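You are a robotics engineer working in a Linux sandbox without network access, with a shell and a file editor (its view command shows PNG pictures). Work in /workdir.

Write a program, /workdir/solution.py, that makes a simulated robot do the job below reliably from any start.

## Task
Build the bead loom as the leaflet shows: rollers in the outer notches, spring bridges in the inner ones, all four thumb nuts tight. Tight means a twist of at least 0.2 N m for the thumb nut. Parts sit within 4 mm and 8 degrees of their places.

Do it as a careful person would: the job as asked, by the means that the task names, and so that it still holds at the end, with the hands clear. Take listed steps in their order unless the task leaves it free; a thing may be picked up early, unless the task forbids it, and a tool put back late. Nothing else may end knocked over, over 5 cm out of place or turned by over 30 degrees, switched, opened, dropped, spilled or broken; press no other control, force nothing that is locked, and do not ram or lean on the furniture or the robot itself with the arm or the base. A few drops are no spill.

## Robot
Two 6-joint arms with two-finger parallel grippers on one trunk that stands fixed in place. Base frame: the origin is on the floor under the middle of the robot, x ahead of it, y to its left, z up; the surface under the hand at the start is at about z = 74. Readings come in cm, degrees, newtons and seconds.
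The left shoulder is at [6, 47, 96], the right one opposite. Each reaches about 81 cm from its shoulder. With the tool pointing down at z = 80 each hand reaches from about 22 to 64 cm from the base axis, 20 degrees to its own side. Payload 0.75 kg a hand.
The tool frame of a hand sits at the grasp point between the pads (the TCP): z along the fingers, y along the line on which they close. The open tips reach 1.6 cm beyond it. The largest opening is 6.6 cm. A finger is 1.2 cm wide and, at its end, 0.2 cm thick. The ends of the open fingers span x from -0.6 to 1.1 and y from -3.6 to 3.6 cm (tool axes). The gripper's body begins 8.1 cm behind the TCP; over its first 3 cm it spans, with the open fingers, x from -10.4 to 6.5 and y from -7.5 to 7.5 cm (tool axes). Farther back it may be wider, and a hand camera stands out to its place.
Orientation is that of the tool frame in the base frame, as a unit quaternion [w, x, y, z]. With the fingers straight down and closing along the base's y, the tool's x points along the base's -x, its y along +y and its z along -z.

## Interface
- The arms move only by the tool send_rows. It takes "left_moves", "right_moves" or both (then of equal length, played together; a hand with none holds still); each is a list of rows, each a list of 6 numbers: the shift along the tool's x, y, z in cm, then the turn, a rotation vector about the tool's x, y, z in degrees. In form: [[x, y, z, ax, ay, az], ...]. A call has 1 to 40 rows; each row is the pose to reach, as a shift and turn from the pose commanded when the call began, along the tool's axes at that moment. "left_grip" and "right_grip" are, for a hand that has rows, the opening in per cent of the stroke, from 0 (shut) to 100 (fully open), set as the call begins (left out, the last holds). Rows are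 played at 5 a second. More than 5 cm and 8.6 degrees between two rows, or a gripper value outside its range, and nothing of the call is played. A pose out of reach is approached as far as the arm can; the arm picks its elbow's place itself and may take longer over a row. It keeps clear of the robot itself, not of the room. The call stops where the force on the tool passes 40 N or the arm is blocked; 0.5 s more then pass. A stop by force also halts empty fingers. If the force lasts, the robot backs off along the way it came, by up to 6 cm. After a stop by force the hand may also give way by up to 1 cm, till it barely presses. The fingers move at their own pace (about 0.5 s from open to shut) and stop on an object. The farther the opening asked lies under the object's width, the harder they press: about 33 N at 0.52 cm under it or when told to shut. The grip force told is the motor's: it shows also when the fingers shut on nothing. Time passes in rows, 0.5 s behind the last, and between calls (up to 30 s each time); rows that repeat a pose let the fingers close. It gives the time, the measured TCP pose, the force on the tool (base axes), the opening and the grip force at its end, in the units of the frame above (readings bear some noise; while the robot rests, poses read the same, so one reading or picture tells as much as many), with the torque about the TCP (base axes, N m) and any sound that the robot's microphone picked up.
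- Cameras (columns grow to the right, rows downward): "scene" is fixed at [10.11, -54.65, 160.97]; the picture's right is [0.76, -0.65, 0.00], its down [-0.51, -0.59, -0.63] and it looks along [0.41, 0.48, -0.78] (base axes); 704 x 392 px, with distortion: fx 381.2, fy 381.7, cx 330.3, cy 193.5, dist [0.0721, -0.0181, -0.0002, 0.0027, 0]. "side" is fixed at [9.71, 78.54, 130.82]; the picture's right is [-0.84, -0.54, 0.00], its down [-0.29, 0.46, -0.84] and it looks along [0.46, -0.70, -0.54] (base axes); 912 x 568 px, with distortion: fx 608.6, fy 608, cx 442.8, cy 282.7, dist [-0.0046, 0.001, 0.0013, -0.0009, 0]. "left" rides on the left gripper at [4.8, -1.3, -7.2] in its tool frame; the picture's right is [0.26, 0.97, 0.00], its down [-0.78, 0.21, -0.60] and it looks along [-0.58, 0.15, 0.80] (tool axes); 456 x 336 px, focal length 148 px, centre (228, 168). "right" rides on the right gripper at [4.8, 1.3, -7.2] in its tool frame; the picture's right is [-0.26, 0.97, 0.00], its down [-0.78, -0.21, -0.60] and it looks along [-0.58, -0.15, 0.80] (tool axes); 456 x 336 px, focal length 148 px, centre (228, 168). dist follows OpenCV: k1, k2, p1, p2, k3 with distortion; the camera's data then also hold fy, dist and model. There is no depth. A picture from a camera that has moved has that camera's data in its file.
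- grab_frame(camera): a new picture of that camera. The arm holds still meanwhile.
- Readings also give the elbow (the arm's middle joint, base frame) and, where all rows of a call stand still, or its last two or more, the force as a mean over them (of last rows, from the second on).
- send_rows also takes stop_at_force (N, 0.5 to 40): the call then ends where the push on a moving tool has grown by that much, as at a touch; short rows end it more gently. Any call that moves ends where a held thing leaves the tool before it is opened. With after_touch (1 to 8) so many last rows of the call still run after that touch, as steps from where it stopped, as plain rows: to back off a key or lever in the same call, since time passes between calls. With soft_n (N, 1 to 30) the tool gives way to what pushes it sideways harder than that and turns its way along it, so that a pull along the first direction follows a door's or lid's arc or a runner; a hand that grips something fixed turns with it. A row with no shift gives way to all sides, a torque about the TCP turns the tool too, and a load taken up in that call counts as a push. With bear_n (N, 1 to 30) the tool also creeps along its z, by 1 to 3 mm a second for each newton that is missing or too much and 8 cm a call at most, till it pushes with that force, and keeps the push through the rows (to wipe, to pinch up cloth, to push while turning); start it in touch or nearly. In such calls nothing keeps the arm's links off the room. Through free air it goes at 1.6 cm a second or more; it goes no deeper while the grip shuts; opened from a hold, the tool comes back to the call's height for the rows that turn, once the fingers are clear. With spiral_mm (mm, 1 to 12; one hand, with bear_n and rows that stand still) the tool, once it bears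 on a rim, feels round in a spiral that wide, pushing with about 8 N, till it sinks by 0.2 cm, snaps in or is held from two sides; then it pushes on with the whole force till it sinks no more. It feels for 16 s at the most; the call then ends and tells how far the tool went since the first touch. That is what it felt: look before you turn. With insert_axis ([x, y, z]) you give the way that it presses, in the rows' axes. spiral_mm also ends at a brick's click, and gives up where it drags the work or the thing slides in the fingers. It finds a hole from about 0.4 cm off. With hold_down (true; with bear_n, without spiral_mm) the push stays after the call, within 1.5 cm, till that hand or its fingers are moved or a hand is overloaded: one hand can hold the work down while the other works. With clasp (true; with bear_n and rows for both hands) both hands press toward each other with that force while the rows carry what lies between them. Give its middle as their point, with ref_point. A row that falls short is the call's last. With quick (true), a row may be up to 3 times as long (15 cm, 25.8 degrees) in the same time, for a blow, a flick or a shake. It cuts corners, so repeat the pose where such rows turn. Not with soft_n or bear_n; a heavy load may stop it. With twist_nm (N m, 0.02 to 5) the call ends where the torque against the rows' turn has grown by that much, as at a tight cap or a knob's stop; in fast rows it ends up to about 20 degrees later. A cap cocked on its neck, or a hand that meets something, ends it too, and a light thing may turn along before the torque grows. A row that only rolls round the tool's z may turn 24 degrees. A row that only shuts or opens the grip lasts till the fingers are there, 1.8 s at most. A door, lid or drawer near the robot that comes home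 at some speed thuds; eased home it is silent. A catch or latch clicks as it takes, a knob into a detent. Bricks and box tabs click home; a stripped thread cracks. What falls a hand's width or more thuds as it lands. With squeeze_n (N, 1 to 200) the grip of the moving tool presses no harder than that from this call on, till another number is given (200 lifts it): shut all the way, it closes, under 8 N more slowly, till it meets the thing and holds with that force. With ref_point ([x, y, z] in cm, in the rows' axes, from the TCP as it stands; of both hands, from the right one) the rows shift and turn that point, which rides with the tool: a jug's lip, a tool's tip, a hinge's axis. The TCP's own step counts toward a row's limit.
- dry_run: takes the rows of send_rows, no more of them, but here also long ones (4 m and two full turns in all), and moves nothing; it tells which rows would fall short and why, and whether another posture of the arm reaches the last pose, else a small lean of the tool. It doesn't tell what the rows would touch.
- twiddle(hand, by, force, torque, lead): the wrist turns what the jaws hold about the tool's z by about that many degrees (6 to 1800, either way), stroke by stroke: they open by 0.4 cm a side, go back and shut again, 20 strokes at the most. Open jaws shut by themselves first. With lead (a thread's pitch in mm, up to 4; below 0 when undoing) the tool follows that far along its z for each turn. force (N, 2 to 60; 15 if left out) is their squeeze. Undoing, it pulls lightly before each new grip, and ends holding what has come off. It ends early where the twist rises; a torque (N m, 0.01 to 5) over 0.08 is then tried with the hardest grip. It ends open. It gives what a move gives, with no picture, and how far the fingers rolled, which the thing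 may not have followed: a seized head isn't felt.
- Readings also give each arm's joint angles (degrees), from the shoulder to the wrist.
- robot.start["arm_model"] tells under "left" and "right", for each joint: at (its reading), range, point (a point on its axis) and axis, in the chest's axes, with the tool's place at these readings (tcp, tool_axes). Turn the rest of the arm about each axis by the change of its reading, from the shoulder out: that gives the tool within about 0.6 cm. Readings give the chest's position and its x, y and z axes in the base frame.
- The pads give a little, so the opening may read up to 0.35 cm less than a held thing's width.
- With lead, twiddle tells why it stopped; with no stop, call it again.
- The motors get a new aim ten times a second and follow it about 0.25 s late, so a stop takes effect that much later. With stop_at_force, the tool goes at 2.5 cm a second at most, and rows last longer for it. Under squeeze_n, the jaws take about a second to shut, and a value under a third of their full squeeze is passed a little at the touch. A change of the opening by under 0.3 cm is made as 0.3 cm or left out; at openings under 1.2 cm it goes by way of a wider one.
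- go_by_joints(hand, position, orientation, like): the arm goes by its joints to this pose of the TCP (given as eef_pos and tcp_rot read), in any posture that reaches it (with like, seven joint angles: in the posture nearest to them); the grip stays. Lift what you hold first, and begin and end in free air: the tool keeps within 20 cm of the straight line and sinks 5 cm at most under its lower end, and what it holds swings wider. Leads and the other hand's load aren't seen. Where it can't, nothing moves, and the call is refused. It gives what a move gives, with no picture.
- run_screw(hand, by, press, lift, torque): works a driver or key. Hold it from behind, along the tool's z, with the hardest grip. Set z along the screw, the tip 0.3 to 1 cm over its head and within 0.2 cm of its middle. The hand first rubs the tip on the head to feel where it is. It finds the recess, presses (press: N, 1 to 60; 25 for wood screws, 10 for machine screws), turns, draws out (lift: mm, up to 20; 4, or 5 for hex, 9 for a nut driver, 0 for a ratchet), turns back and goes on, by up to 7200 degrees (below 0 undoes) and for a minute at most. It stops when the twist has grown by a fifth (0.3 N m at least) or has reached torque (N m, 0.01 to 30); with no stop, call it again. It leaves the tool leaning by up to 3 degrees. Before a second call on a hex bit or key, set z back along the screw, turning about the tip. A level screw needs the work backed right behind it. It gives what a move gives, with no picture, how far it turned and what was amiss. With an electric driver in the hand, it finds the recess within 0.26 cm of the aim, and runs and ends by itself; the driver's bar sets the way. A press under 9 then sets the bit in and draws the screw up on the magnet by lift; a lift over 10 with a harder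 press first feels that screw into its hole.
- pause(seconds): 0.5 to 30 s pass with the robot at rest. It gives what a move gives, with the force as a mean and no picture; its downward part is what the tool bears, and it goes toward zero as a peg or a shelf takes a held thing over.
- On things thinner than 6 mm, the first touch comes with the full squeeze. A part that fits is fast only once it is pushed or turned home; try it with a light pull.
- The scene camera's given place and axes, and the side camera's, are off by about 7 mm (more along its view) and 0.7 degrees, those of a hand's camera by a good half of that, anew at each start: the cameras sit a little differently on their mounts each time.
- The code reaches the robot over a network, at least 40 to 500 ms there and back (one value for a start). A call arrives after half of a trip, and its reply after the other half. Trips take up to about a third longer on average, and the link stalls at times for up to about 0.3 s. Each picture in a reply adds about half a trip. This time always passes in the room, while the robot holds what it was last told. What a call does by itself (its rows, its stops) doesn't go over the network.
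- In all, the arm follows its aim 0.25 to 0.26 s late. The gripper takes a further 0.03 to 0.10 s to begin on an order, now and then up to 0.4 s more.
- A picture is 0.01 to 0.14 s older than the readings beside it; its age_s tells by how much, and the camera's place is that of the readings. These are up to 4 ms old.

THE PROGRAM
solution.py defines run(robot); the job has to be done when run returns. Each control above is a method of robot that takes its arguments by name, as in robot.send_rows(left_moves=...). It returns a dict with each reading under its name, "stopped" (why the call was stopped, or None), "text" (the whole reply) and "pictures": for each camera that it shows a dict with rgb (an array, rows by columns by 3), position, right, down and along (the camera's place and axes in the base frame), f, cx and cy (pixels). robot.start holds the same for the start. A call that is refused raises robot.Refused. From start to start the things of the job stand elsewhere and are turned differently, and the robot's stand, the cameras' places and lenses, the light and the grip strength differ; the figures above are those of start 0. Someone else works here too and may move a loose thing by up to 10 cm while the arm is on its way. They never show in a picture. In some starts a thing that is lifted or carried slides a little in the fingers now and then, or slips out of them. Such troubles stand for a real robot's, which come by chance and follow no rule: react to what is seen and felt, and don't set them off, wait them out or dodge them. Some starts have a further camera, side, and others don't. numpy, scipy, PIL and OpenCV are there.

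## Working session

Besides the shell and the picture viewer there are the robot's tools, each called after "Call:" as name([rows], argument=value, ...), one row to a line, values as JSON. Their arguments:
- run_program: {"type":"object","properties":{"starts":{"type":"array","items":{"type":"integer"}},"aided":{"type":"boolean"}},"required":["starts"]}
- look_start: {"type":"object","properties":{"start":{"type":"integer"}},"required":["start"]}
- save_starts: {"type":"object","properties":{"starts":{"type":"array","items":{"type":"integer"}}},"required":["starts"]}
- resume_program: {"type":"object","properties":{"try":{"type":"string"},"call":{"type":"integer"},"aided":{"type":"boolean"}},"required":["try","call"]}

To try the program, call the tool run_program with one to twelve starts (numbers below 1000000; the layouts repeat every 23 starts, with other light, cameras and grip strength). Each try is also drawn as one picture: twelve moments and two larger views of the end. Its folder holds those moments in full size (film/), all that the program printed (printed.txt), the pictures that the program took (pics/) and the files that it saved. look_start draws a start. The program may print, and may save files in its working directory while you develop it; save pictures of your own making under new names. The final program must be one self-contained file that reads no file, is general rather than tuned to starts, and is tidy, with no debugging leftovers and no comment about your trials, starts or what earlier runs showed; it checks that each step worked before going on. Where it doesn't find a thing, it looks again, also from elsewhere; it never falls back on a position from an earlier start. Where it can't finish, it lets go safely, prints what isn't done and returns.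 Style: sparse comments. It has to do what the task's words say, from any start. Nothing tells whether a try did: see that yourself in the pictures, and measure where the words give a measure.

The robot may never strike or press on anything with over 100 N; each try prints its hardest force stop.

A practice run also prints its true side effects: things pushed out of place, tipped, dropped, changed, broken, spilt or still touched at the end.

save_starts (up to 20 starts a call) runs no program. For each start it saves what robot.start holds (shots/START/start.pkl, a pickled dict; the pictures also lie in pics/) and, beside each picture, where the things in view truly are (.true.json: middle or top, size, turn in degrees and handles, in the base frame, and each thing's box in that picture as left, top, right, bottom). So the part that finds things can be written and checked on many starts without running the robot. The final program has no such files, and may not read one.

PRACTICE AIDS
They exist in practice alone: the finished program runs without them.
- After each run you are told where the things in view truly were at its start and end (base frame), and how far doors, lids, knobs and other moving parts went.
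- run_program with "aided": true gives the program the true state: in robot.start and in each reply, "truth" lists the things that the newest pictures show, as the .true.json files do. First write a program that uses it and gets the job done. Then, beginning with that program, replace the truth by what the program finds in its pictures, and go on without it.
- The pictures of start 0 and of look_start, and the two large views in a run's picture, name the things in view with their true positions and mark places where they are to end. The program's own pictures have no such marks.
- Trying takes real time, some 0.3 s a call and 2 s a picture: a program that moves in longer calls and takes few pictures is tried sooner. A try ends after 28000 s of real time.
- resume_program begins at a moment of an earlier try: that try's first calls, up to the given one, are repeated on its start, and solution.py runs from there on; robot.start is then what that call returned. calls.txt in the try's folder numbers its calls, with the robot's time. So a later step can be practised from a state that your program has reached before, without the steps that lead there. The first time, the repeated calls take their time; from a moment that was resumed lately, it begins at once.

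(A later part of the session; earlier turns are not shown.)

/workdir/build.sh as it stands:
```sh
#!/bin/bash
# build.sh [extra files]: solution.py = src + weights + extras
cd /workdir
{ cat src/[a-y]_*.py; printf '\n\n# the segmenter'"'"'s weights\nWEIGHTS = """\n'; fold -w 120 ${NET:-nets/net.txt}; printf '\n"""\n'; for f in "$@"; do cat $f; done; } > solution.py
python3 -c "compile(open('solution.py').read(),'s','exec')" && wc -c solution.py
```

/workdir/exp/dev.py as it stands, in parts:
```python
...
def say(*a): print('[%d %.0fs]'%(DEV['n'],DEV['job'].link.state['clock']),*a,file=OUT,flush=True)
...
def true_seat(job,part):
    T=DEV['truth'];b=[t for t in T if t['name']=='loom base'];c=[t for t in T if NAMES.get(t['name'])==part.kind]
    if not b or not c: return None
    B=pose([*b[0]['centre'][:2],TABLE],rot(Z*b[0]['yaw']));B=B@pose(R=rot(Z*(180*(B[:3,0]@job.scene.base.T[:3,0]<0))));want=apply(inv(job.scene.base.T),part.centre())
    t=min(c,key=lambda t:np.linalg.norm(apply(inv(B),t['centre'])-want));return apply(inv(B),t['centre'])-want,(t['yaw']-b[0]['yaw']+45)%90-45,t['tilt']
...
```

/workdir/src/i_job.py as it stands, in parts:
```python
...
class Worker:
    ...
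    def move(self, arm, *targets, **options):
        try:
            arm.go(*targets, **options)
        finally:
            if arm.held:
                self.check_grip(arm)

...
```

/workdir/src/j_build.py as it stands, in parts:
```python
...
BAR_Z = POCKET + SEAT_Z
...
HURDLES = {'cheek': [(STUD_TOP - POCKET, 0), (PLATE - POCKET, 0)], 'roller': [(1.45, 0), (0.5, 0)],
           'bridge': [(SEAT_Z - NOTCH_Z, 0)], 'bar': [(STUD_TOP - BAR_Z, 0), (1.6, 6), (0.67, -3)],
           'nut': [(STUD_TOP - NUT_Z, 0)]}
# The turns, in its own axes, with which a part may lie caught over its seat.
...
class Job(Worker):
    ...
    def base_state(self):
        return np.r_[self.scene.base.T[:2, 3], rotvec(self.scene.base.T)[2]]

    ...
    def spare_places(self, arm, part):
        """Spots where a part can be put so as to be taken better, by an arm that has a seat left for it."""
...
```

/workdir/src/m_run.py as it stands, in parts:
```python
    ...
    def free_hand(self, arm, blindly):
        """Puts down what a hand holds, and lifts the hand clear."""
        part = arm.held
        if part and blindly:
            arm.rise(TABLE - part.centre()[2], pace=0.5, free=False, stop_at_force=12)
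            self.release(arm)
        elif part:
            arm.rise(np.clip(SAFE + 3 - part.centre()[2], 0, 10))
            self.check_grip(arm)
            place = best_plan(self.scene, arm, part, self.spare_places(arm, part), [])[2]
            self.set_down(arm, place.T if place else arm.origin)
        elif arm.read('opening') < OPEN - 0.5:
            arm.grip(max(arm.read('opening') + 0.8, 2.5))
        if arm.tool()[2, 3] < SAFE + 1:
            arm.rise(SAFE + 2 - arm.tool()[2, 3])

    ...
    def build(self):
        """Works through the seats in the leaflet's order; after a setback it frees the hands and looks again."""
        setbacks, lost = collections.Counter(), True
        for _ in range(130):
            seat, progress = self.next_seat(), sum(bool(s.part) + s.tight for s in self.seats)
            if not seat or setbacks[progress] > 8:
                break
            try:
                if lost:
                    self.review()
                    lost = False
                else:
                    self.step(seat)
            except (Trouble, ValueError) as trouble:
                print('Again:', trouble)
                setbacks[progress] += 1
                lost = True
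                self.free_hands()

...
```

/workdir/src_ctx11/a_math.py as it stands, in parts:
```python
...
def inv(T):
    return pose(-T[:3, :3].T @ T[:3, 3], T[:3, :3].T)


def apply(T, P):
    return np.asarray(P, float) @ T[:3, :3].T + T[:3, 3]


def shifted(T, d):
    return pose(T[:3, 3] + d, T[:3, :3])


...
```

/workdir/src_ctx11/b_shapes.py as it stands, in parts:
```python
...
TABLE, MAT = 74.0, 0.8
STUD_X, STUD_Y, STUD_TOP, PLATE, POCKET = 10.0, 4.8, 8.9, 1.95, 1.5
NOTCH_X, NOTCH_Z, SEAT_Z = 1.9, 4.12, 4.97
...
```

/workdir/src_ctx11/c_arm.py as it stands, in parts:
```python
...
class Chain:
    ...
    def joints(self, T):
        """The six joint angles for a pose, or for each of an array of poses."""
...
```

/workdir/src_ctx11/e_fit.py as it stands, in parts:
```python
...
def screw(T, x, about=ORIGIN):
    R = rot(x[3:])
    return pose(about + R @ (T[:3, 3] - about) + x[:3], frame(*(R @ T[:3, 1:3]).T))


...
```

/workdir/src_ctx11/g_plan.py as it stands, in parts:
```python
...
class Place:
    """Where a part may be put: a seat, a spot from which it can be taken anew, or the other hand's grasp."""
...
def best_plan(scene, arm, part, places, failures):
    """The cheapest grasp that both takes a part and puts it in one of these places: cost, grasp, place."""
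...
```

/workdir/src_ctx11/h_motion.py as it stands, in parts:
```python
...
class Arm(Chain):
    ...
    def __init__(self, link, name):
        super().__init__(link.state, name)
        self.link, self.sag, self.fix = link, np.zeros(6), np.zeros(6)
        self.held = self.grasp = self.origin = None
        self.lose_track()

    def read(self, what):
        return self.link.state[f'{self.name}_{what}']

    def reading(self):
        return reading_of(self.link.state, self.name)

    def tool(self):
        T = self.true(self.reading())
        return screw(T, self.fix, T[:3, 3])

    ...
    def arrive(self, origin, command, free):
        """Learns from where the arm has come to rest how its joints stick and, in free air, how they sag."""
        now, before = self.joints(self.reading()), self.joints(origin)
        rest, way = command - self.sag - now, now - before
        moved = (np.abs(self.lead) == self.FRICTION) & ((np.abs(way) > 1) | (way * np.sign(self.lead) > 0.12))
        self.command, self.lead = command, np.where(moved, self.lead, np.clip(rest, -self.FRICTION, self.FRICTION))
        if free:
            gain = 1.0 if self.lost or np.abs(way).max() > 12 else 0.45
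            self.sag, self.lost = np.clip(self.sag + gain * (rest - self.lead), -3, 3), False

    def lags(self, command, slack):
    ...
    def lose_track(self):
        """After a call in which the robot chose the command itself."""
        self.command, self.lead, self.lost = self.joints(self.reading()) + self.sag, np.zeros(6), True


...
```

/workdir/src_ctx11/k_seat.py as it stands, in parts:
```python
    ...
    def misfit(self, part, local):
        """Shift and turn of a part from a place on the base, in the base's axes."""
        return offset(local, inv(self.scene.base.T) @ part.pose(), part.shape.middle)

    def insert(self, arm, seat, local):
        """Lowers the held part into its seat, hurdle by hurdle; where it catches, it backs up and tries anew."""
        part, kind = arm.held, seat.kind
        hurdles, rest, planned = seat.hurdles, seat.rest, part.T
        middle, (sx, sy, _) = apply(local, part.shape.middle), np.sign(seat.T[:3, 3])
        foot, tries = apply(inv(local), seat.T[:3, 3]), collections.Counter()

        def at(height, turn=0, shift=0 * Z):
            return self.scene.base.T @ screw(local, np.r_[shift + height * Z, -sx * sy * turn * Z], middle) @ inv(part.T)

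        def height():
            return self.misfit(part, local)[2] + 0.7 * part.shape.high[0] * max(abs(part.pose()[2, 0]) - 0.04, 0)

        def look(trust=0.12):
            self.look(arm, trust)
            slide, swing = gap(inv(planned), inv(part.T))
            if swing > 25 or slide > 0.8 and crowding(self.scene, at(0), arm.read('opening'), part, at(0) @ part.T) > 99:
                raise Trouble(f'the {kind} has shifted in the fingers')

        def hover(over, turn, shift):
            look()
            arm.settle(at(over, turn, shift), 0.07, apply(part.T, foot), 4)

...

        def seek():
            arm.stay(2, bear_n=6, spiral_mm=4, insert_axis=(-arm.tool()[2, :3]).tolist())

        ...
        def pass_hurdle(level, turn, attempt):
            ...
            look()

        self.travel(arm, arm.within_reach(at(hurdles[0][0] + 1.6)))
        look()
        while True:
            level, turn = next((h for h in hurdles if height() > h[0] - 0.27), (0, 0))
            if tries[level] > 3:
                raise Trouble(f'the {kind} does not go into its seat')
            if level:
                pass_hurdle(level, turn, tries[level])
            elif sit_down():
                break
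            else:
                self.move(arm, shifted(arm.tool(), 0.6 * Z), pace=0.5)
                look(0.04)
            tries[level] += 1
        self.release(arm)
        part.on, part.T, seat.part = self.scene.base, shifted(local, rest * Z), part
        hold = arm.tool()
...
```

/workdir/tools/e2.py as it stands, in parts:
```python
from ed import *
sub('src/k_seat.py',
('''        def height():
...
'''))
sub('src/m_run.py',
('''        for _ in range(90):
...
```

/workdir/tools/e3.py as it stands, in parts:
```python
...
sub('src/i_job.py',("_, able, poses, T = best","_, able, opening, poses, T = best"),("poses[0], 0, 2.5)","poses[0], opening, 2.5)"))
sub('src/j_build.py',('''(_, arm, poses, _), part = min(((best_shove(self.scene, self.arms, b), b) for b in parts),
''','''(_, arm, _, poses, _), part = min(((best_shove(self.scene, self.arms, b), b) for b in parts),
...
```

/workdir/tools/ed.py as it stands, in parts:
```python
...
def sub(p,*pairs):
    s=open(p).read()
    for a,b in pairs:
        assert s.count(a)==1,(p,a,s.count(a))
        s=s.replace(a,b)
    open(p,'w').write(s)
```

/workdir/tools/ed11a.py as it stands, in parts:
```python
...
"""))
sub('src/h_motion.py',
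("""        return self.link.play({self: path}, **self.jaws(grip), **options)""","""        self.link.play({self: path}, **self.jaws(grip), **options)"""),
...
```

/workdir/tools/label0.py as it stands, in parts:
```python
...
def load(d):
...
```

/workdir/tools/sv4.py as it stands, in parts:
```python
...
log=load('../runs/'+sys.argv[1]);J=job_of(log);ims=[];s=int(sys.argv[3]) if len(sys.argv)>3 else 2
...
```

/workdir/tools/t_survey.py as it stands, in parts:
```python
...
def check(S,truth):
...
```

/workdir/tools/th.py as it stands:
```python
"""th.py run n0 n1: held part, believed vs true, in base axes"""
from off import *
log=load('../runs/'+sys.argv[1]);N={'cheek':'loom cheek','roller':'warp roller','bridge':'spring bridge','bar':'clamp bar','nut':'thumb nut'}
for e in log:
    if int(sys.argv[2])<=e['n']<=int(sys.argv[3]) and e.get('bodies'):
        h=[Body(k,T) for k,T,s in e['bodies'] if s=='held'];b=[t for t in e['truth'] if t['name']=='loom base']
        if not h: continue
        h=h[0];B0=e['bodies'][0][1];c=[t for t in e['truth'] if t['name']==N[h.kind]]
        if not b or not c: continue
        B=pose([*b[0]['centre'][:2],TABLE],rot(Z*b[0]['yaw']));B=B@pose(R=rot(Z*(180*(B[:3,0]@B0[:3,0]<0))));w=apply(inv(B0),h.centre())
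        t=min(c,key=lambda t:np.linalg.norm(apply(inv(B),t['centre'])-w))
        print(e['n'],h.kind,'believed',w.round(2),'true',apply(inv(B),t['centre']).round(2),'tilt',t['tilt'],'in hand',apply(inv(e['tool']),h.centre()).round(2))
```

```bash
cd /workdir/tools; cat > t_elb.py <<'EOF'
import pickle,glob,numpy as np
for f in sorted(glob.glob('../runs/022*/log.pkl')+glob.glob('../runs/031*/log.pkl')):
    L=pickle.load(open(f,'rb'))
    e=sorted((x['state'][x['cam']+'_joint angles'][3],x['n'],x['cam'][0],x['state'][x['cam']+'_eef_pos']) for x in L)
    print(f[8:20],e[:2])
EOF
python3 t_elb.py; grep -h "take" ../runs/022*/dev.txt | awk '{print}' | python3 -c "
import sys,re
v=[]
for l in sys.stdin:
    m=re.search(r'q \[(.*)\]',l)
    if m: v.append(float(m.group(1).split()[2]))
print(sorted(v)[:20])"; grep -n "reach" ../runs/031_start133/dev.txt | head -3;  tail -12 ../runs/031_start133/calls.txt | cut -c1-200
```

```text
022_start116 [(31.3, 323, 'r', [57.22, -15.87, 86.29]), (32.8, 330, 'r', [56.95, -15.27, 81.68])]
022_start117 [(30.2, 216, 'l', [73.37, 35.22, 80.2]), (36.0, 105, 'r', [63.84, -36.33, 85.32])]
022_start119 [(44.5, 51, 'r', [51.82, -8.61, 88.2]), (45.1, 206, 'r', [68.97, -35.84, 80.57])]
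022_start120 [(26.9, 232, 'r', [65.99, -37.66, 84.39]), (27.1, 275, 'l', [69.99, 35.23, 81.02])]
022_start123 [(29.2, 179, 'l', [65.65, 40.25, 81.24]), (37.1, 117, 'r', [63.08, -21.55, 81.58])]
022_start126 [(32.6, 570, 'r', [54.37, -11.04, 79.62]), (33.7, 266, 'l', [73.9, 43.55, 79.86])]
022_start130 [(29.5, 209, 'r', [65.99, -35.68, 81.08]), (34.2, 917, 'l', [51.58, 14.58, 82.55])]
022_start131 [(36.8, 166, 'l', [58.48, 21.1, 85.61]), (37.5, 168, 'l', [58.79, 21.69, 86.12])]
022_start132 [(27.7, 232, 'l', [62.19, 22.86, 81.84]), (27.8, 224, 'l', [61.97, 23.59, 85.75])]
022_start133 [(28.9, 207, 'r', [70.77, -32.14, 80.72]), (38.3, 170, 'l', [63.73, 29.6, 86.36])]
022_start134 [(28.4, 140, 'l', [61.99, 23.27, 86.22]), (30.6, 138, 'l', [61.72, 23.2, 85.83])]
022_start136 [(18.3, 918, 'l', [63.83, 59.47, 83.89]), (34.2, 916, 'l', [61.64, 60.12, 82.34])]
031_start133 [(42.4, 442, 'l', [54.45, 10.39, 78.68]), (80.2, 297, 'l', [40.12, 12.81, 85.48])]
[20.0, 21.0, 21.0, 22.0, 23.0, 23.0, 24.0, 24.0, 25.0, 25.0, 26.0, 26.0, 26.0, 27.0, 27.0, 28.0, 31.0, 31.0, 32.0, 34.0]
438 783.9 s grab_frame
439 785.3 s send_rows
440 787.1 s send_rows
441 791.0 s send_rows
442 791.0 s grab_frame
443 792.4 s send_rows
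444 794.6 s send_rows
445 796.4 s send_rows
446 798.0 s send_rows
447 799.4 s send_rows
448 801.8 s send_rows
449 805.2 s send_rows
```

```bash
cd /workdir/tools; cat > t_sag.py <<'EOF'
import pickle,glob,numpy as np
np.set_printoptions(precision=1,suppress=True,linewidth=200)
for f in sorted(glob.glob('../runs/022*/check.pkl'))[:9]:
    C=pickle.load(open(f,'rb'));K=sorted(C)
    print(f[8:20],*[pickle.loads(C[k])[0]['arms'][0]['sag'] for k in (K[0],K[min(3,len(K)-1)],K[len(K)//2],K[-1])])
EOF
python3 t_sag.py
```

```text
022_start116 [ 0.1  0.3 -0.1  0.2 -0.   0.2] [ 0.9 -0.9  0.8 -0.1 -0.6  1.3] [ 0.5 -1.   0.9  0.5 -0.7  0.4] [-0.1 -3.2  3.   0.8 -2.4  0.7]
022_start117 [-0.4  0.6 -0.5  0.6  0.4 -0.7] [-0.  -0.3 -0.   0.4  0.1 -0.3] [-0.4  0.9 -1.1  1.2  0.5 -1.2] [ 1.8  2.2 -2.6  0.9  0.5  3.5]
022_start119 [-0.4  0.8 -0.7  0.6  0.7 -0.6] [ 0.  -0.3  0.2 -0.1 -0.1  0.3] [-0.1 -0.4  0.1  0.1 -0.  -0.4] [ 1.3  1.8 -1.8  0.3 -0.3  4.3]
022_start120 [-0.1  0.4 -0.7  0.5  0.7 -0.3] [-0.3  0.2 -0.6  0.5  0.3 -0.6] [ 0.1  0.3 -0.9  0.7  0.8 -0.1] [ 2.5  2.3 -3.9  0.6  1.3  6.1]
022_start123 [-0.2  0.3  0.2  0.5 -0.3 -0.5] [ 0.  -0.3  0.3  0.  -0.3 -0. ] [-0.   0.3 -0.   0.3  0.1 -0.2] [ 0.4  0.3 -0.1  0.1  0.2  0.1]
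022_start126 [-0.3  0.4 -0.6  0.5  0.2 -0.6] [ 0.  -0.7  0.3 -0.1 -0.2 -0.1] [-0.2 -0.1 -0.4  0.5  0.2 -0.5] [ 2.6 -0.9 -1.2 -4.5 -0.6  4.2]
022_start130 [-0.6  0.8 -0.7  0.8  0.3 -0.7] [-0.1 -0.3  0.1  0.  -0.1  0.2] [-0.  -0.4 -0.1  0.4 -0.2 -0. ] [-0.2 -1.2  0.9  0.5 -0.4  0.6]
022_start131 [-0.5  0.7 -0.5  0.8  0.3 -0.9] [-0.3  0.2 -0.5  0.8  0.4 -0.4] [-0.1 -0.5  0.2  0.1 -0.3 -0.4] [ 0.8  0.8 -2.7  0.2  1.3  3.3]
022_start132 [-0.3  0.7 -0.4  0.8  0.2 -0.6] [ 0.7 -0.   0.4  0.2 -0.2  1. ] [-0.1 -1.9  0.5 -0.4  0.3  0.6] [ 0.3 -2.3  1.2 -0.2 -0.1  2.3]
```

```bash
cd /workdir; cat > tools/p1.py <<'EOF'
from ed import *
sub('src/h_motion.py',("""            self.sag, self.lost = np.clip(self.sag + gain * (rest - self.lead), -3, 3), False
""","""            sag = self.sag + gain * (rest - self.lead)
            self.sag, self.lost = np.clip(sag, -3, 3), False
            self.command = command + self.sag - sag
"""),("""        self.command, self.lead, self.lost = self.joints(self.reading()) + self.sag, np.zeros(6), True
""","""        self.command, self.lead, self.sag, self.lost = self.joints(self.reading()), np.zeros(6), np.zeros(6), True
"""),("self.link, self.sag, self.fix = link, np.zeros(6), np.zeros(6)","self.link, self.fix = link, np.zeros(6)"))
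sub('src/m_run.py',("""            place = best_plan(self.scene, arm, part, self.spare_places(arm, part), [])[2]
""","""            places = self.spare_places(arm, part) + [Place(arm.origin, 80)] * (arm.origin[2, 2] > 0.99 > arm.origin[2, 3] - TABLE)
            place = best_plan(self.scene, arm, part, places, [])[2]
"""))
sub('src/m_run.py',("""            places = self.spare_places(arm, part) + [Place(arm.origin, 80)] * (arm.origin[2, 2] > 0.99 > arm.origin[2, 3] - TABLE)
""","""            places = self.spare_places(arm, part)
            if arm.origin[2, 2] > 0.99 and arm.origin[2, 3] < TABLE + 1:
                places.append(Place(arm.origin, 80))
"""))
sub('src/j_build.py',("""'bridge': [(SEAT_Z - NOTCH_Z, 0)], 'bar': [(STUD_TOP - BAR_Z, 0), (1.6, 6), (0.67, -3)],
""","""'bridge': [(SEAT_Z - NOTCH_Z, 0), (0.45, 4)], 'bar': [(STUD_TOP - BAR_Z, 0), (1.6, 6), (0.67, -3)],
"""))
sub('src/k_seat.py',("""        def at(height, turn=0, shift=0 * Z):
            return self.scene.base.T @ screw(local, np.r_[shift + height * Z, -sx * sy * turn * Z], middle) @ inv(part.T)
""","""        away = np.sign(self.scene.base.T[0, 1]) * Y
        axis = -sx * sy * Z if sy else np.cross(Z, away)

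        def at(height, turn=0, shift=0 * Z):
            return self.scene.base.T @ screw(local, np.r_[shift + height * Z, turn * axis], middle) @ inv(part.T)
"""),("""collections.Counter()

        away""","""collections.Counter()
        away"""),
("""        def seek():
""","""        def slip_in(level, dip, attempt):
            # One end dips between the cheeks and slides up to its cheek, which lets the other end in.
            side = (-1) ** attempt
            course = [(0.35, dip, -0.45), (-0.3, dip, -0.45), (-0.45, dip, 0.6), (-0.7, -dip / 3, 0.6), (-0.55, 0, -0.1)]
            self.move(arm, *[at(level + z, side * t, side * y * away) for z, t, y in course], pace=0.2, free=False)
            look()

        def seek():
"""),("""            if level:
                pass_hurdle(level, turn, tries[level])
""","""            if level:
                (slip_in if turn and not sy else pass_hurdle)(level, turn, tries[level])
"""))
EOF
cd tools; python3 p1.py; cd ..; cat > exp/e13.py <<'EOF'

class Done(Exception): pass
_ins=Job.insert
def _insert(self,arm,seat,local):
    part=arm.held
    def rel(a): raise Done
    self.release=rel
    for o in np.array([(0,0,0),(0,.2,0),(0,-.2,0),(.1,.3,1),(-.1,-.3,-1),(0,0,0),(.15,0,0),(-.15,.1,0)]):
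        b=self.base_state();n=DEV['n'];say('TRY',o)
        try: _ins(self,arm,seat,screw(local,np.r_[o[0],o[1],0,0,0,o[2]],local[:3,3]))
        except Done: r='ok'
        except Trouble as e: r=e
        print(o,r,DEV['n']-n,'true',true_seat(self,part)[0]+self.misfit(part,local)[:3],'base',self.base_state()-b)
        self.move(arm,shifted(arm.tool(),2*Z),pace=.5)
    del self.release
    raise Cap
Job.insert=_insert
EOF
./build.sh exp/resume.py exp/dev.py exp/e13.py
```

```text
346750 solution.py
```

Call:
resume_program(try="022_start133", call=285, aided=true)

```text
start 133: the program ran to its end; ended at 837 s after 211 calls; force stops 0; side effects: none; picture: runs/032_start133/film.png
truly, at the start (base frame, cm): loom base middle [48.3, 4.4, 78.4], turned -31.0 degrees; warp roller middle [49.2, 41.6, 75.9], turned -85.0 degrees; spring bridge middle [49.6, 36.7, 76.3], turned -85.0 degrees; loom cheek middle [64.1, 29.7, 77.5], turned -167.0 degrees; clamp bar middle [57.0, 29.6, 75.3], turned -85.0 degrees; loom cheek middle [61.8, 40.4, 77.5], turned -85.0 degrees; clamp bar middle [51.6, 29.1, 75.3], turned -85.0 degrees; warp roller middle [51.2, -34.1, 75.7], turned 171.0 degrees; spring bridge middle [43.1, -33.7, 76.1], turned 178.0 degrees; loom cheek middle [62.0, -27.5, 77.5], turned 51.0 degrees; clamp bar middle [39.6, -23.0, 74.8], turned -86.0 degrees; loom cheek middle [72.5, -32.0, 76.7], turned -154.0 degrees; clamp bar middle [50.2, -19.6, 75.3], turned 40.0 degrees; thumb nut middle [53.9, 20.8, 74.7], turned 73.0 degrees; thumb nut middle [45.6, 31.2, 75.5], turned 95.0 degrees; thumb nut middle [60.6, -16.6, 75.5], turned -176.0 degrees
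truly, at the end (base frame, cm): loom base middle [38.0, 5.2, 78.4], turned -100.0 degrees; warp roller middle [40.1, 16.8, 80.0], turned -100.0 degrees; spring bridge middle [49.8, 36.5, 76.3], turned -85.0 degrees; loom cheek middle [44.4, 14.2, 78.2], turned 81.0 degrees; clamp bar middle [57.1, 29.5, 75.3], turned -85.0 degrees; loom cheek middle [34.9, 15.8, 78.2], turned -100.0 degrees; clamp bar middle [51.6, 29.0, 75.3], turned -85.0 degrees; warp roller middle [36.0, -6.5, 80.0], turned 80.0 degrees; spring bridge middle [43.1, -33.7, 76.1], turned 178.0 degrees; loom cheek middle [31.6, -3.9, 78.2], turned 81.0 degrees; clamp bar middle [39.6, -23.0, 74.8], turned -86.0 degrees; loom cheek middle [41.0, -5.5, 78.2], turned -100.0 degrees; clamp bar middle [50.2, -19.6, 75.3], turned 40.0 degrees; thumb nut middle [53.9, 20.8, 74.7], turned 73.0 degrees; thumb nut middle [45.6, 31.1, 75.5], turned 95.0 degrees; thumb nut middle [60.6, -16.6, 75.5], turned -176.0 degrees
[0. 0. 0.] the bridge does not go into its seat 18 true [0.18 0.02 0.54] base [0.43 0.25 1.65]
[0.  0.2 0. ] the bridge does not go into its seat 14 true [0.04 0.2  0.44] base [-0.02 -0.02 -0.06]
[ 0.  -0.2  0. ] ok 29 true [0.08 0.15 0.04] base [-0.18  0.01  1.18]
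[0.1 0.3 1. ] the bridge does not go into its seat 38 true [0.33 0.49 0.94] base [-0.02  0.02 -0.11]
[-0.1 -0.3 -1. ] ok 11 true [ 0.04 -0.26  0.04] base [ 0.12 -0.07  0.17]
[0. 0. 0.] ok 26 true [0.06 0.25 0.14] base [-0.08  0.1  -0.36]
[0.15 0.   0.  ] the bridge does not go into its seat 37 true [0.19 0.06 1.04] base [ 0.09 -0.06  0.14]
[-0.15  0.1   0.  ] ok 11 true [-0.   -0.11  0.04] base [ 0.19 -0.1  -0.66]
Not done: 2 bridge(s) not in place, 4 bar(s) not in place, 4 nut(s) not in place, 4 nut(s) not tight
CAP
seated ccccrr---------- cpu 19 ['135920']
```

```bash
cd /workdir; sed -n '/TRY/,$p' runs/032_start133/dev.txt | cut -c1-120 | head -52
```

```text
[295 533s] TRY [0. 0. 0.]
[297 538s]    base True [0.51 1.74] support 152 179
[297 538s]     misfit [ 0.43  0.21  2.59  0.7   0.28 -1.55] F [-0.1, -0.7, 1.5]
[304 546s]     misfit [ 0.05 -0.08  0.62 -0.03 -0.09  0.23] F [-1.6, 0.3, 4.7]
[305 548s]     misfit [ 0.06  0.01  0.54  0.09 -0.19  0.12] F [-1.2, 1.2, 8.1]
[307 554s]   held [-0.01 -0.01 -0.13 -0.03  2.07  0.4 ] support [131. 170.] fill 0.97 open 1.09
[307 554s]     misfit [ 0.03  0.15  0.4  -1.5  -0.43 -0.42] F [4.1, -2.7, 1.1]
[309 560s]     misfit [ 0.01  0.07  0.34  0.32 -0.53  0.31] F [-1.6, 2.1, 5.3]
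[311 567s]   held [-0.01 -0.   -0.1  -0.09  0.87  0.35] support [128. 172.] fill 0.94 open 1.09
[311 567s]     misfit [ 0.03  0.3   0.39 -0.31 -0.29 -0.14] F [6.1, -3.7, 0.7]
[313 573s]     misfit [ 0.06  0.14  0.32  0.48 -0.52  0.63] F [-2.2, 2.0, 5.0]
[314 576s] TRY [0.  0.2 0. ]
[316 577s]     misfit [ 0.    0.04  2.48 -0.11 -0.04  0.16] F [-3.8, 3.2, -0.7]
[320 582s]     misfit [ 0.04  0.01  0.39  0.13 -0.27 -0.05] F [-0.5, -0.6, 2.1]
[322 588s]   held [ 0.01 -0.03 -0.25  0.31 -0.25  0.4 ] support [123. 168.] fill 0.95 open 1.09
[322 588s]     misfit [ 0.07  0.06  0.51  0.6  -0.51 -0.44] F [3.2, -2.7, 1.7]
[324 595s]     misfit [ 0.12  0.11  0.42  0.4  -0.41  0.41] F [-4.2, 4.9, 8.3]
[326 602s]     misfit [ 0.07  0.24  0.36  0.4  -0.22 -0.28] F [4.3, -4.7, 1.3]
[328 608s]   held [ 0.22  0.02 -0.14 -0.51  3.8  -0.74] support [148. 175.] fill 0.96 open 1.09
[328 608s]     misfit [-0.07  0.04  0.36 -3.45  0.26  0.46] F [-4.4, 4.4, 5.0]
[329 610s] TRY [ 0.  -0.2  0. ]
[331 611s]     misfit [ 0.12  0.08  2.54 -0.54 -0.16 -0.82] F [3.7, -4.9, -1.3]
[335 617s]     misfit [0.13 0.08 0.81 0.41 0.1  0.03] F [-0.4, 0.9, 6.8]
[336 619s]     misfit [ 0.15  0.13  0.8   0.66 -0.1  -0.21] F [-2.9, 2.2, 12.9]
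[339 621s]     misfit [-0.04 -0.09  0.77  0.49  0.03 -0.09] F [-2.4, 1.5, -0.4]
[343 626s]     misfit [-0.05  0.12  0.66  0.17 -0.2   0.17] F [-0.1, -0.1, 4.7]
[344 628s]     misfit [-0.04  0.15  0.43  0.41 -0.29  0.17] F [1.1, -0.7, 6.4]
[346 634s]   held [ 0.01 -0.03 -0.29 -0.27  1.43  0.25] support [125. 171.] fill 0.93 open 1.09
[346 634s]     misfit [ 0.05  0.23  0.62 -0.55 -0.25 -0.06] F [4.7, -4.1, 0.8]
[350 639s]     misfit [ 0.03 -0.05  0.64  0.41 -0.24  0.14] F [0.3, 0.5, 6.4]
[351 641s]     misfit [ 0.05  0.    0.6   0.53 -0.33  0.02] F [-2.2, 1.4, 10.4]
[354 643s]   held [-0.02  0.02  0.11 -0.07  3.75 -0.31] support [141. 175.] fill 0.93 open 1.09
[354 643s]     misfit [-0.19  0.12  0.41 -3.14 -0.31  0.08] F [1.5, 0.3, -0.9]
[356 650s]     misfit [-0.07  0.35  0.06  0.28 -0.28 -0.46] F [-1.5, 1.5, 1.1]
[357 652s]     misfit [-0.06  0.34 -0.03  0.73 -0.26 -0.35] F [0.2, -0.6, 4.9]
[358 652s]     misfit [-0.07  0.4  -0.04  0.53 -0.4  -0.47] F [0.2, -0.6, 4.9]
[359 654s] TRY [0.1 0.3 1. ]
[361 656s]     misfit [-0.05 -0.18  2.37  0.13 -0.09 -0.19] F [-3.3, 1.9, -0.1]
[365 661s]     misfit [ 0.07  0.11  0.8   0.42 -0.25  0.27] F [-1.1, 0.2, 6.3]
[366 663s]     misfit [ 0.08  0.11  0.79  0.42 -0.24  0.15] F [-3.4, 3.5, 11.6]
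[369 665s]     misfit [ 0.09  0.12  0.8   0.55 -0.16 -0.18] F [0.6, -0.5, 2.3]
[374 671s]     misfit [ 0.09  0.15  0.74  0.42 -0.33 -0.08] F [-0.3, -0.1, 6.5]
[375 673s]     misfit [ 0.12  0.19  0.73  0.53 -0.32 -0.08] F [-3.6, 3.6, 13.2]
[377 676s]   held [ 0.01 -0.01 -0.18  0.08  0.19 -0.09] support [131. 163.] fill 0.87 open 1.09
[378 676s]     misfit [ 0.13 -0.    0.95  0.46 -0.02 -0.46] F [-1.0, 0.3, 1.9]
[382 680s]     misfit [ 0.15  0.15  0.92  0.47 -0.38  0.17] F [-1.7, 1.3, 5.3]
[383 682s]     misfit [ 0.26  0.32  0.88  1.08 -0.65  0.02] F [-1.8, 1.8, 15.6]
[386 685s]     misfit [ 0.23  0.21  0.91  0.89 -0.33 -0.41] F [0.0, 0.6, 1.8]
[393 692s]     misfit [ 0.23  0.09  0.82  0.28 -0.23 -0.15] F [-2.8, 2.2, 8.5]
[394 694s]     misfit [ 0.35  0.3   0.83  0.9  -0.49 -0.42] F [-2.1, 2.2, 12.3]
[397 696s]     misfit [ 0.06  0.24  0.81  0.82 -0.53 -0.45] F [1.4, -1.9, 2.5]
[398 699s] TRY [-0.1 -0.3 -1. ]
```

```bash
cd /workdir/tools; cat sv4.py | head -30; python3 - <<'EOF'
import pickle
L=pickle.load(open('../runs/032_start133/log.pkl','rb'));print([x['n'] for x in L][:40])
EOF
```

```text
"""sv4.py run n1,n2.. [scale] : overlay of logged bodies"""
from off import *
log=load('../runs/'+sys.argv[1]);J=job_of(log);ims=[];s=int(sys.argv[3]) if len(sys.argv)>3 else 2
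crop=[int(a) for a in sys.argv[4].split(',')] if len(sys.argv)>4 else [0,0,456,336]
for n in map(int,sys.argv[2].split(',')):
    e=min(log,key=lambda e:abs(e['n']-n));v=view_of(J,e);cut=lambda im:im[crop[1]*s:crop[3]*s,crop[0]*s:crop[2]*s]
    mode=os.environ.get('M','o')
    if 'r' in mode: ims.append(cut(overlay(v,[],s,.7)))
    if 'o' in mode: ims.append(cut(overlay(v,bodies_of(e) if e.get('bodies') else [],s,.7)))
    if 'n' in mode: ims.append(cut(cv2.resize(show_label(e['pic']['rgb'],v.prob.argmax(0)),None,fx=s,fy=s,interpolation=0)))
save('a',mosaic(ims,int(os.environ.get('C',2))))
[287, 289, 295, 297, 299, 307, 309, 311, 313, 316, 318, 322, 324, 326, 328, 331, 333, 338, 339, 341, 346, 348, 353, 354, 356, 358, 361, 363, 368, 369, 371, 377, 378, 380, 385, 386, 388, 396, 397, 400]
```

```bash
cd /workdir/tools; M=r C=1 python3 sv4.py 032_start133 313,358 5 110,80,370,230
```

```text
(no output)
```

View /workdir/view/a.png

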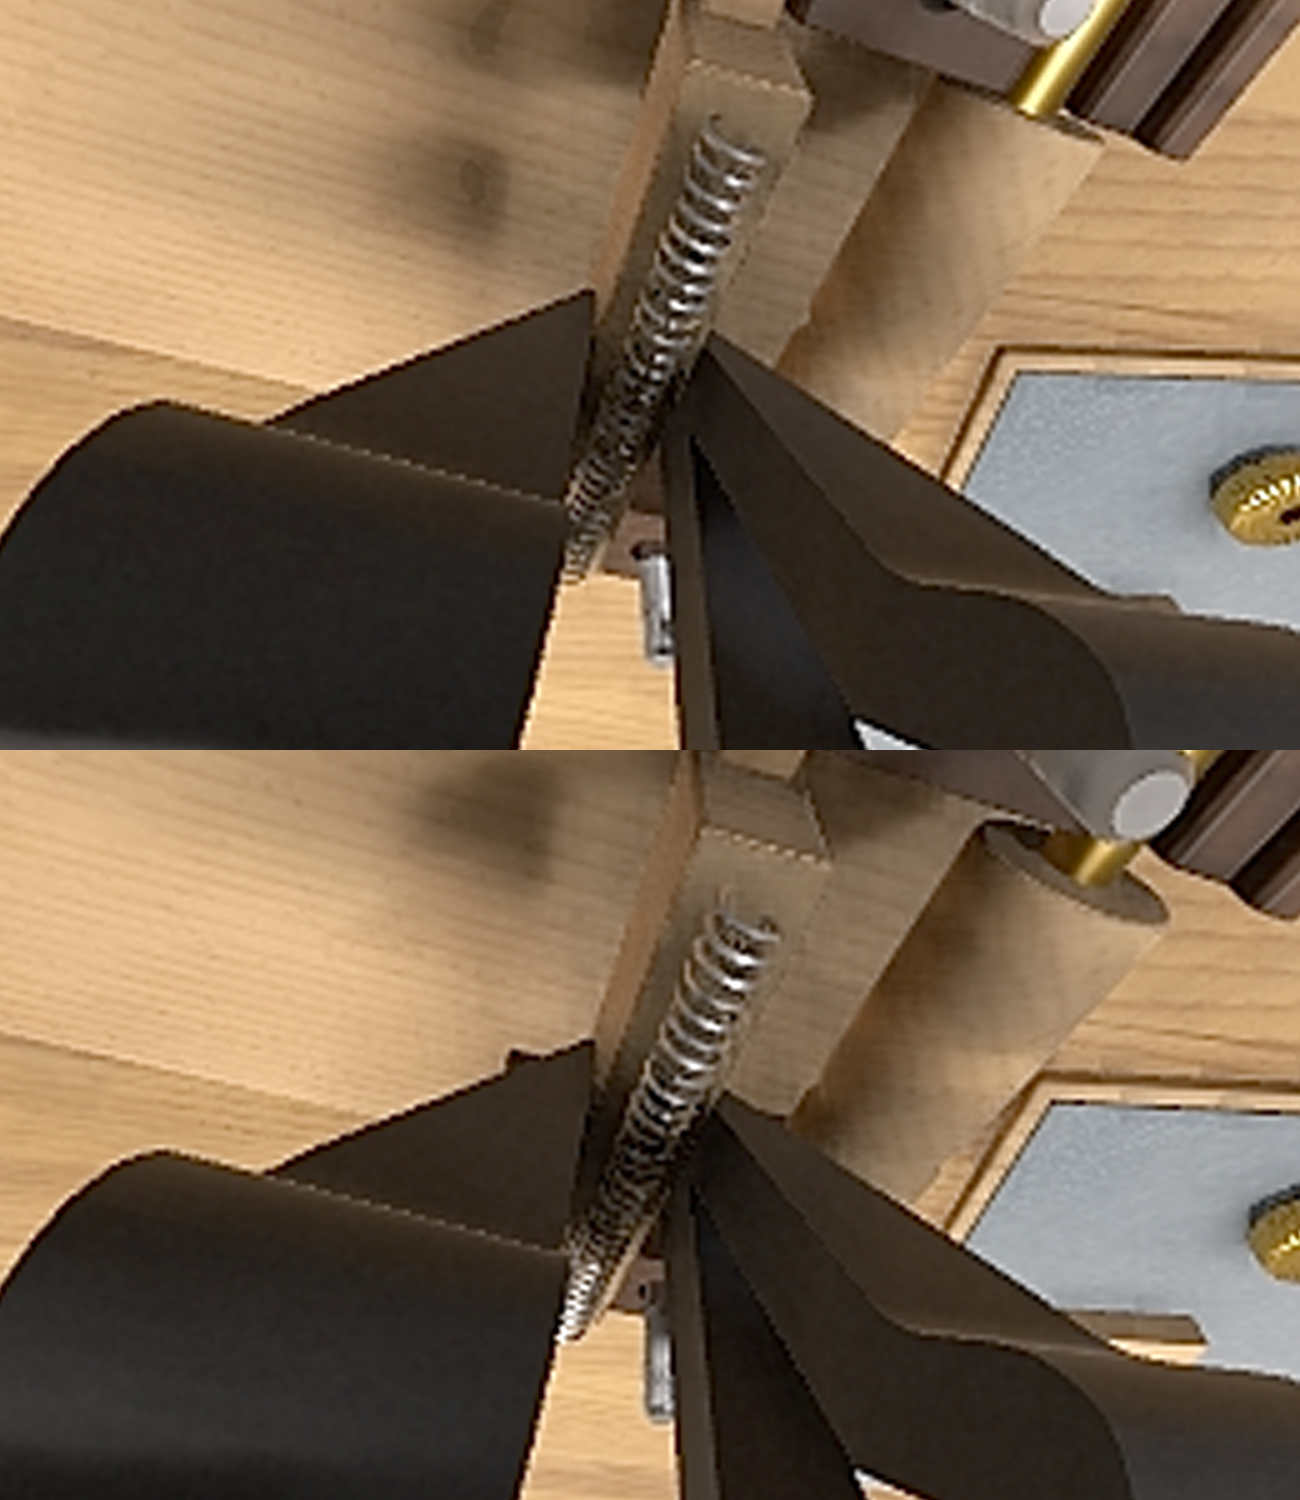

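```bash
cd /workdir; python3 - <<'EOF'
s=open('src/k_seat.py').read()
a=s.index('        def slip_in(');b=s.index('        def seek(')
s=s[:a]+'''        def slip_in(level, bank, attempt):
            # Banked, the lower edges of a bridge's tabs slide across till they catch on the notches' far walls.
            side = (-1) ** attempt
            course = [(-0.4, bank, -0.35), (-0.45, bank, 0.65), (-0.8, 0, 0.5), (-0.8, 0, -0.1)]
            self.move(arm, at(level + 0.55, side * bank, -0.35 * side * X), pace=0.5)
            hover(level + 0.4, side * bank, -0.35 * side * X, 0.12)
            self.move(arm, *[at(level + z, side * t, side * x * X) for z, t, x in course], pace=0.12, free=False)
            look()

'''+s[b:]
open('src/k_seat.py','w').write(s)
EOF
cat > tools/p1.py <<'EOF'
from ed import *
sub('src/j_build.py',("[(SEAT_Z - NOTCH_Z, 0), (0.45, 4)]","[(SEAT_Z - NOTCH_Z, 10)]"))
sub('src/k_seat.py',("""        middle, (sx, sy, _) = apply(local, part.shape.middle), np.sign(seat.T[:3, 3])
""","""        sx, sy, _ = np.sign(seat.T[:3, 3])
"""),("""        away = np.sign(self.scene.base.T[0, 1]) * Y
        axis = -sx * sy * Z if sy else np.cross(Z, away)
""",""),
("""            return self.scene.base.T @ screw(local, np.r_[shift + height * Z, turn * axis], middle) @ inv(part.T)
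""","""            motion = np.r_[shift + height * Z, turn * (-sx * sy * Z if sy else Y)]
            return self.scene.base.T @ screw(local, motion, seat.T[:3, 3]) @ inv(part.T)
"""),("def hover(over, turn, shift):","def hover(over, turn, shift, across=0.07):"),("shift), 0.07, apply","shift), across, apply"))
EOF
cd tools; python3 p1.py; cd ..; sed -i 's/\[(0,0,0),(0,.2,0),(0,-.2,0),(.1,.3,1),(-.1,-.3,-1),(0,0,0),(.15,0,0),(-.15,.1,0)\]/[(0,0,0),(.1,0,1),(.15,0,0),(-.3,0,0),(0,0,2),(0,0,-2),(0,0,0),(-.25,0,1.5)]/' exp/e13.py; ./build.sh exp/resume.py exp/dev.py exp/e13.py
```

```text
346794 solution.py
```

Call:
resume_program(try="022_start133", call=285, aided=true)

```text
start 133: the program ran to its end; ended at 729 s after 127 calls; force stops 0; side effects: none; picture: runs/033_start133/film.png
truly, at the start (base frame, cm): loom base middle [48.3, 4.4, 78.4], turned -31.0 degrees; warp roller middle [49.2, 41.6, 75.9], turned -85.0 degrees; spring bridge middle [49.6, 36.7, 76.3], turned -85.0 degrees; loom cheek middle [64.1, 29.7, 77.5], turned -167.0 degrees; clamp bar middle [57.0, 29.6, 75.3], turned -85.0 degrees; loom cheek middle [61.8, 40.4, 77.5], turned -85.0 degrees; clamp bar middle [51.6, 29.1, 75.3], turned -85.0 degrees; warp roller middle [51.2, -34.1, 75.7], turned 171.0 degrees; spring bridge middle [43.1, -33.7, 76.1], turned 178.0 degrees; loom cheek middle [62.0, -27.5, 77.5], turned 51.0 degrees; clamp bar middle [39.6, -23.0, 74.8], turned -86.0 degrees; loom cheek middle [72.5, -32.0, 76.7], turned -154.0 degrees; clamp bar middle [50.2, -19.6, 75.3], turned 40.0 degrees; thumb nut middle [53.9, 20.8, 74.7], turned 73.0 degrees; thumb nut middle [45.6, 31.2, 75.5], turned 95.0 degrees; thumb nut middle [60.6, -16.6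, 75.5], turned -176.0 degrees
truly, at the end (base frame, cm): loom base middle [38.0, 5.2, 78.4], turned -100.0 degrees; warp roller middle [40.1, 16.8, 80.0], turned -99.0 degrees; spring bridge middle [49.8, 36.4, 76.3], turned -85.0 degrees; loom cheek middle [44.4, 14.2, 78.2], turned 81.0 degrees; clamp bar middle [57.1, 29.5, 75.3], turned -85.0 degrees; loom cheek middle [35.0, 15.8, 78.2], turned -100.0 degrees; clamp bar middle [51.6, 29.0, 75.3], turned -85.0 degrees; warp roller middle [36.0, -6.6, 80.0], turned 80.0 degrees; spring bridge middle [43.1, -33.7, 76.1], turned 178.0 degrees; loom cheek middle [31.6, -3.9, 78.2], turned 81.0 degrees; clamp bar middle [39.6, -23.0, 74.8], turned -86.0 degrees; loom cheek middle [41.0, -5.5, 78.2], turned -100.0 degrees; clamp bar middle [50.2, -19.6, 75.3], turned 40.0 degrees; thumb nut middle [53.9, 20.8, 74.7], turned 73.0 degrees; thumb nut middle [45.6, 31.1, 75.5], turned 95.0 degrees; thumb nut middle [60.6, -16.6, 75.5], turned -176.0 degrees
[0. 0. 0.] ok 16 true [0.08 0.01 0.04] base [0.37 0.21 1.7 ]
[0.1 0.  1. ] ok 10 true [0.08 0.01 0.04] base [ 0.01 -0.04  0.03]
[0.15 0.   0.  ] ok 10 true [0.06 0.11 0.04] base [-0.02 -0.01 -0.18]
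[-0.3  0.   0. ] ok 15 true [-0.14  0.07  0.14] base [0.08 0.05 0.07]
[0. 0. 2.] ok 21 true [0.02 0.3  0.54] base [-0.04 -0.08  0.11]
[ 0.  0. -2.] ok 9 true [0.35 0.16 0.54] base [ 0.01  0.   -0.13]
[0. 0. 0.] ok 10 true [0.16 0.12 0.54] base [ 0.01 -0.02  0.03]
[-0.25  0.    1.5 ] ok 9 true [-0.06  0.19  0.14] base [ 0.03 -0.01  0.08]
Not done: 2 bridge(s) not in place, 4 bar(s) not in place, 4 nut(s) not in place, 4 nut(s) not tight
CAP
seated ccccrr---------- cpu 11 ['134752']
```

```bash
cd /workdir; sed -n '/TRY \[0. 0. 2.\]/,$p' runs/033_start133/dev.txt | cut -c1-120 | head -30; cd tools; python3 th.py 033_start133 348 400 | cut -c1-170
```

```text
[350 625s] TRY [0. 0. 2.]
[352 626s]     misfit [ 0.03 -0.    2.42  0.07 -0.19 -0.18] F [0.9, -0.9, -3.2]
[357 637s]     misfit [-0.16  0.14  0.49 -0.03  0.02 -0.52] F [3.9, -3.9, 1.9]
[358 640s]     misfit [-0.15  0.1   0.3   0.33 -0.05 -0.51] F [-2.2, 3.7, 10.4]
[359 640s]     misfit [-0.17  0.11  0.3   0.32 -0.   -0.5 ] F [-2.2, 3.7, 10.4]
[361 644s]     misfit [-0.19  0.11  0.3   0.18  0.21 -0.17] F [-5.7, 7.4, 9.4]
[362 644s]     misfit [-0.2   0.06  0.28  0.15  0.2  -0.13] F [-5.7, 7.4, 9.4]
[364 646s]   held [ 0.02  0.03  0.07  0.13 -0.73 -0.17] support [140. 174.] fill 0.98 open 1.09
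[364 646s]     misfit [-0.23  0.    0.61  0.66  0.4   0.08] F [0.4, 0.0, -3.8]
[369 657s]     misfit [-0.26  0.17  0.3  -0.04 -0.16 -0.22] F [-5.9, 6.6, 6.1]
[370 659s]     misfit [-0.21  0.26  0.22  0.31 -0.24 -0.44] F [-0.5, 2.5, 14.8]
[371 659s]     misfit [-0.2   0.27  0.24  0.42 -0.21 -0.39] F [-0.5, 2.5, 14.8]
[372 661s] TRY [ 0.  0. -2.]
[374 662s]     misfit [ 0.03 -0.11  2.41 -0.25 -0.16  0.12] F [0.3, 0.4, -2.8]
[379 673s]     misfit [ 0.13  0.02  0.35  0.67 -0.22 -0.37] F [4.0, -4.5, 0.4]
[380 676s]     misfit [ 0.15  0.04  0.22  0.45 -0.23 -0.37] F [-5.4, 5.2, 6.6]
[381 676s]     misfit [ 0.11  0.04  0.19  0.56 -0.34 -0.4 ] F [-5.4, 5.2, 6.6]
[382 678s] TRY [0. 0. 0.]
[384 679s]     misfit [ 0.03  0.1   2.61  0.05  0.13 -0.31] F [-0.5, 0.6, -2.8]
[390 691s]     misfit [-0.05  0.08  0.29  0.37  0.1   0.2 ] F [3.5, -3.7, -0.1]
[391 693s]     misfit [ 0.01  0.07  0.16  0.4  -0.12  0.1 ] F [-3.6, 3.9, 10.1]
[392 693s]     misfit [-0.06  0.05  0.13  0.34 -0.18  0.05] F [-3.6, 3.9, 10.1]
[393 695s] TRY [-0.25  0.    1.5 ]
[395 697s]     misfit [ 0.03  0.15  2.68  0.44 -0.16  0.2 ] F [0.0, 0.4, 2.0]
[400 708s]   held [ 0.04 -0.01 -0.17 -0.64  0.75  0.44] support [139. 178.] fill 0.98 open 1.09
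[400 708s]     misfit [ 0.05  0.    0.35 -0.66  0.75 -0.52] F [2.1, -2.3, -2.4]
[401 710s]     misfit [ 0.07  0.09 -0.06  0.11  0.03 -0.39] F [3.4, -3.8, 2.0]
[402 710s]     misfit [ 0.07  0.11 -0.08  0.02 -0.11 -0.46] F [3.4, -3.8, 2.0]
[403 713s] TROUBLE Traceback (most recent call last):
  File "solution.py", line 2213, in run
349 bridge believed [-8.29  0.06  6.89] true [-8.24  0.07  7.2 ] tilt 1 in hand [0.35 0.04 1.77]
352 bridge believed [-8.07 -0.    9.49] true [-8.02  0.01  9.8 ] tilt 1 in hand [0.35 0.04 1.77]
354 bridge believed [-8.18  0.05  8.56] true [-8.02  0.01  8.8 ] tilt 10 in hand [0.35 0.04 1.77]
357 bridge believed [-8.26  0.14  7.55] true [-8.14  0.09  7.8 ] tilt 2 in hand [0.35 0.04 1.77]
359 bridge believed [-8.27  0.11  7.36] true [-8.14  0.09  7.6 ] tilt 4 in hand [0.35 0.04 1.77]
362 bridge believed [-8.3   0.06  7.34] true [-8.14  0.09  7.6 ] tilt 5 in hand [0.35 0.04 1.77]
364 bridge believed [-8.33  0.    7.67] true [-8.12 -0.01  8.  ] tilt 4 in hand [0.37 0.06 1.84]
366 bridge believed [-8.08  0.08  8.58] true [-7.94  0.12  8.9 ] tilt 10 in hand [0.37 0.06 1.84]
369 bridge believed [-8.36  0.17  7.36] true [-8.16  0.19  7.7 ] tilt 4 in hand [0.37 0.06 1.84]
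371 bridge believed [-8.3   0.27  7.3 ] true [-8.08  0.3   7.6 ] tilt 5 in hand [0.37 0.06 1.84]
374 bridge believed [-8.07 -0.11  9.47] true [-7.81 -0.06  9.9 ] tilt 5 in hand [0.37 0.06 1.84]
376 bridge believed [-8.06  0.05  8.47] true [-7.83  0.04  8.8 ] tilt 11 in hand [0.37 0.06 1.84]
379 bridge believed [-7.97  0.02  7.41] true [-7.83  0.04  7.8 ] tilt 3 in hand [0.37 0.06 1.84]
381 bridge believed [-7.99  0.04  7.25] true [-7.75  0.16  7.6 ] tilt 5 in hand [0.37 0.06 1.84]
384 bridge believed [-8.07  0.1   9.68] true [-7.84  0.14 10.1 ] tilt 5 in hand [0.37 0.06 1.84]
386 bridge believed [-8.22 -0.02  8.57] true [-7.92  0.02  8.9 ] tilt 11 in hand [0.37 0.06 1.84]
390 bridge believed [-8.15  0.08  7.35] true [-7.94  0.12  7.7 ] tilt 3 in hand [0.37 0.06 1.84]
392 bridge believed [-8.16  0.05  7.19] true [-7.94  0.12  7.6 ] tilt 5 in hand [0.37 0.06 1.84]
395 bridge believed [-8.32  0.15  9.74] true [-8.06  0.2  10.1 ] tilt 5 in hand [0.37 0.06 1.84]
397 bridge believed [-8.29 -0.14  8.51] true [-8.01 -0.09  8.9 ] tilt 11 in hand [0.37 0.06 1.84]
400 bridge believed [-8.3   0.    7.42] true [-8.14  0.09  7.7 ] tilt 2 in hand [0.42 0.05 1.66]
```

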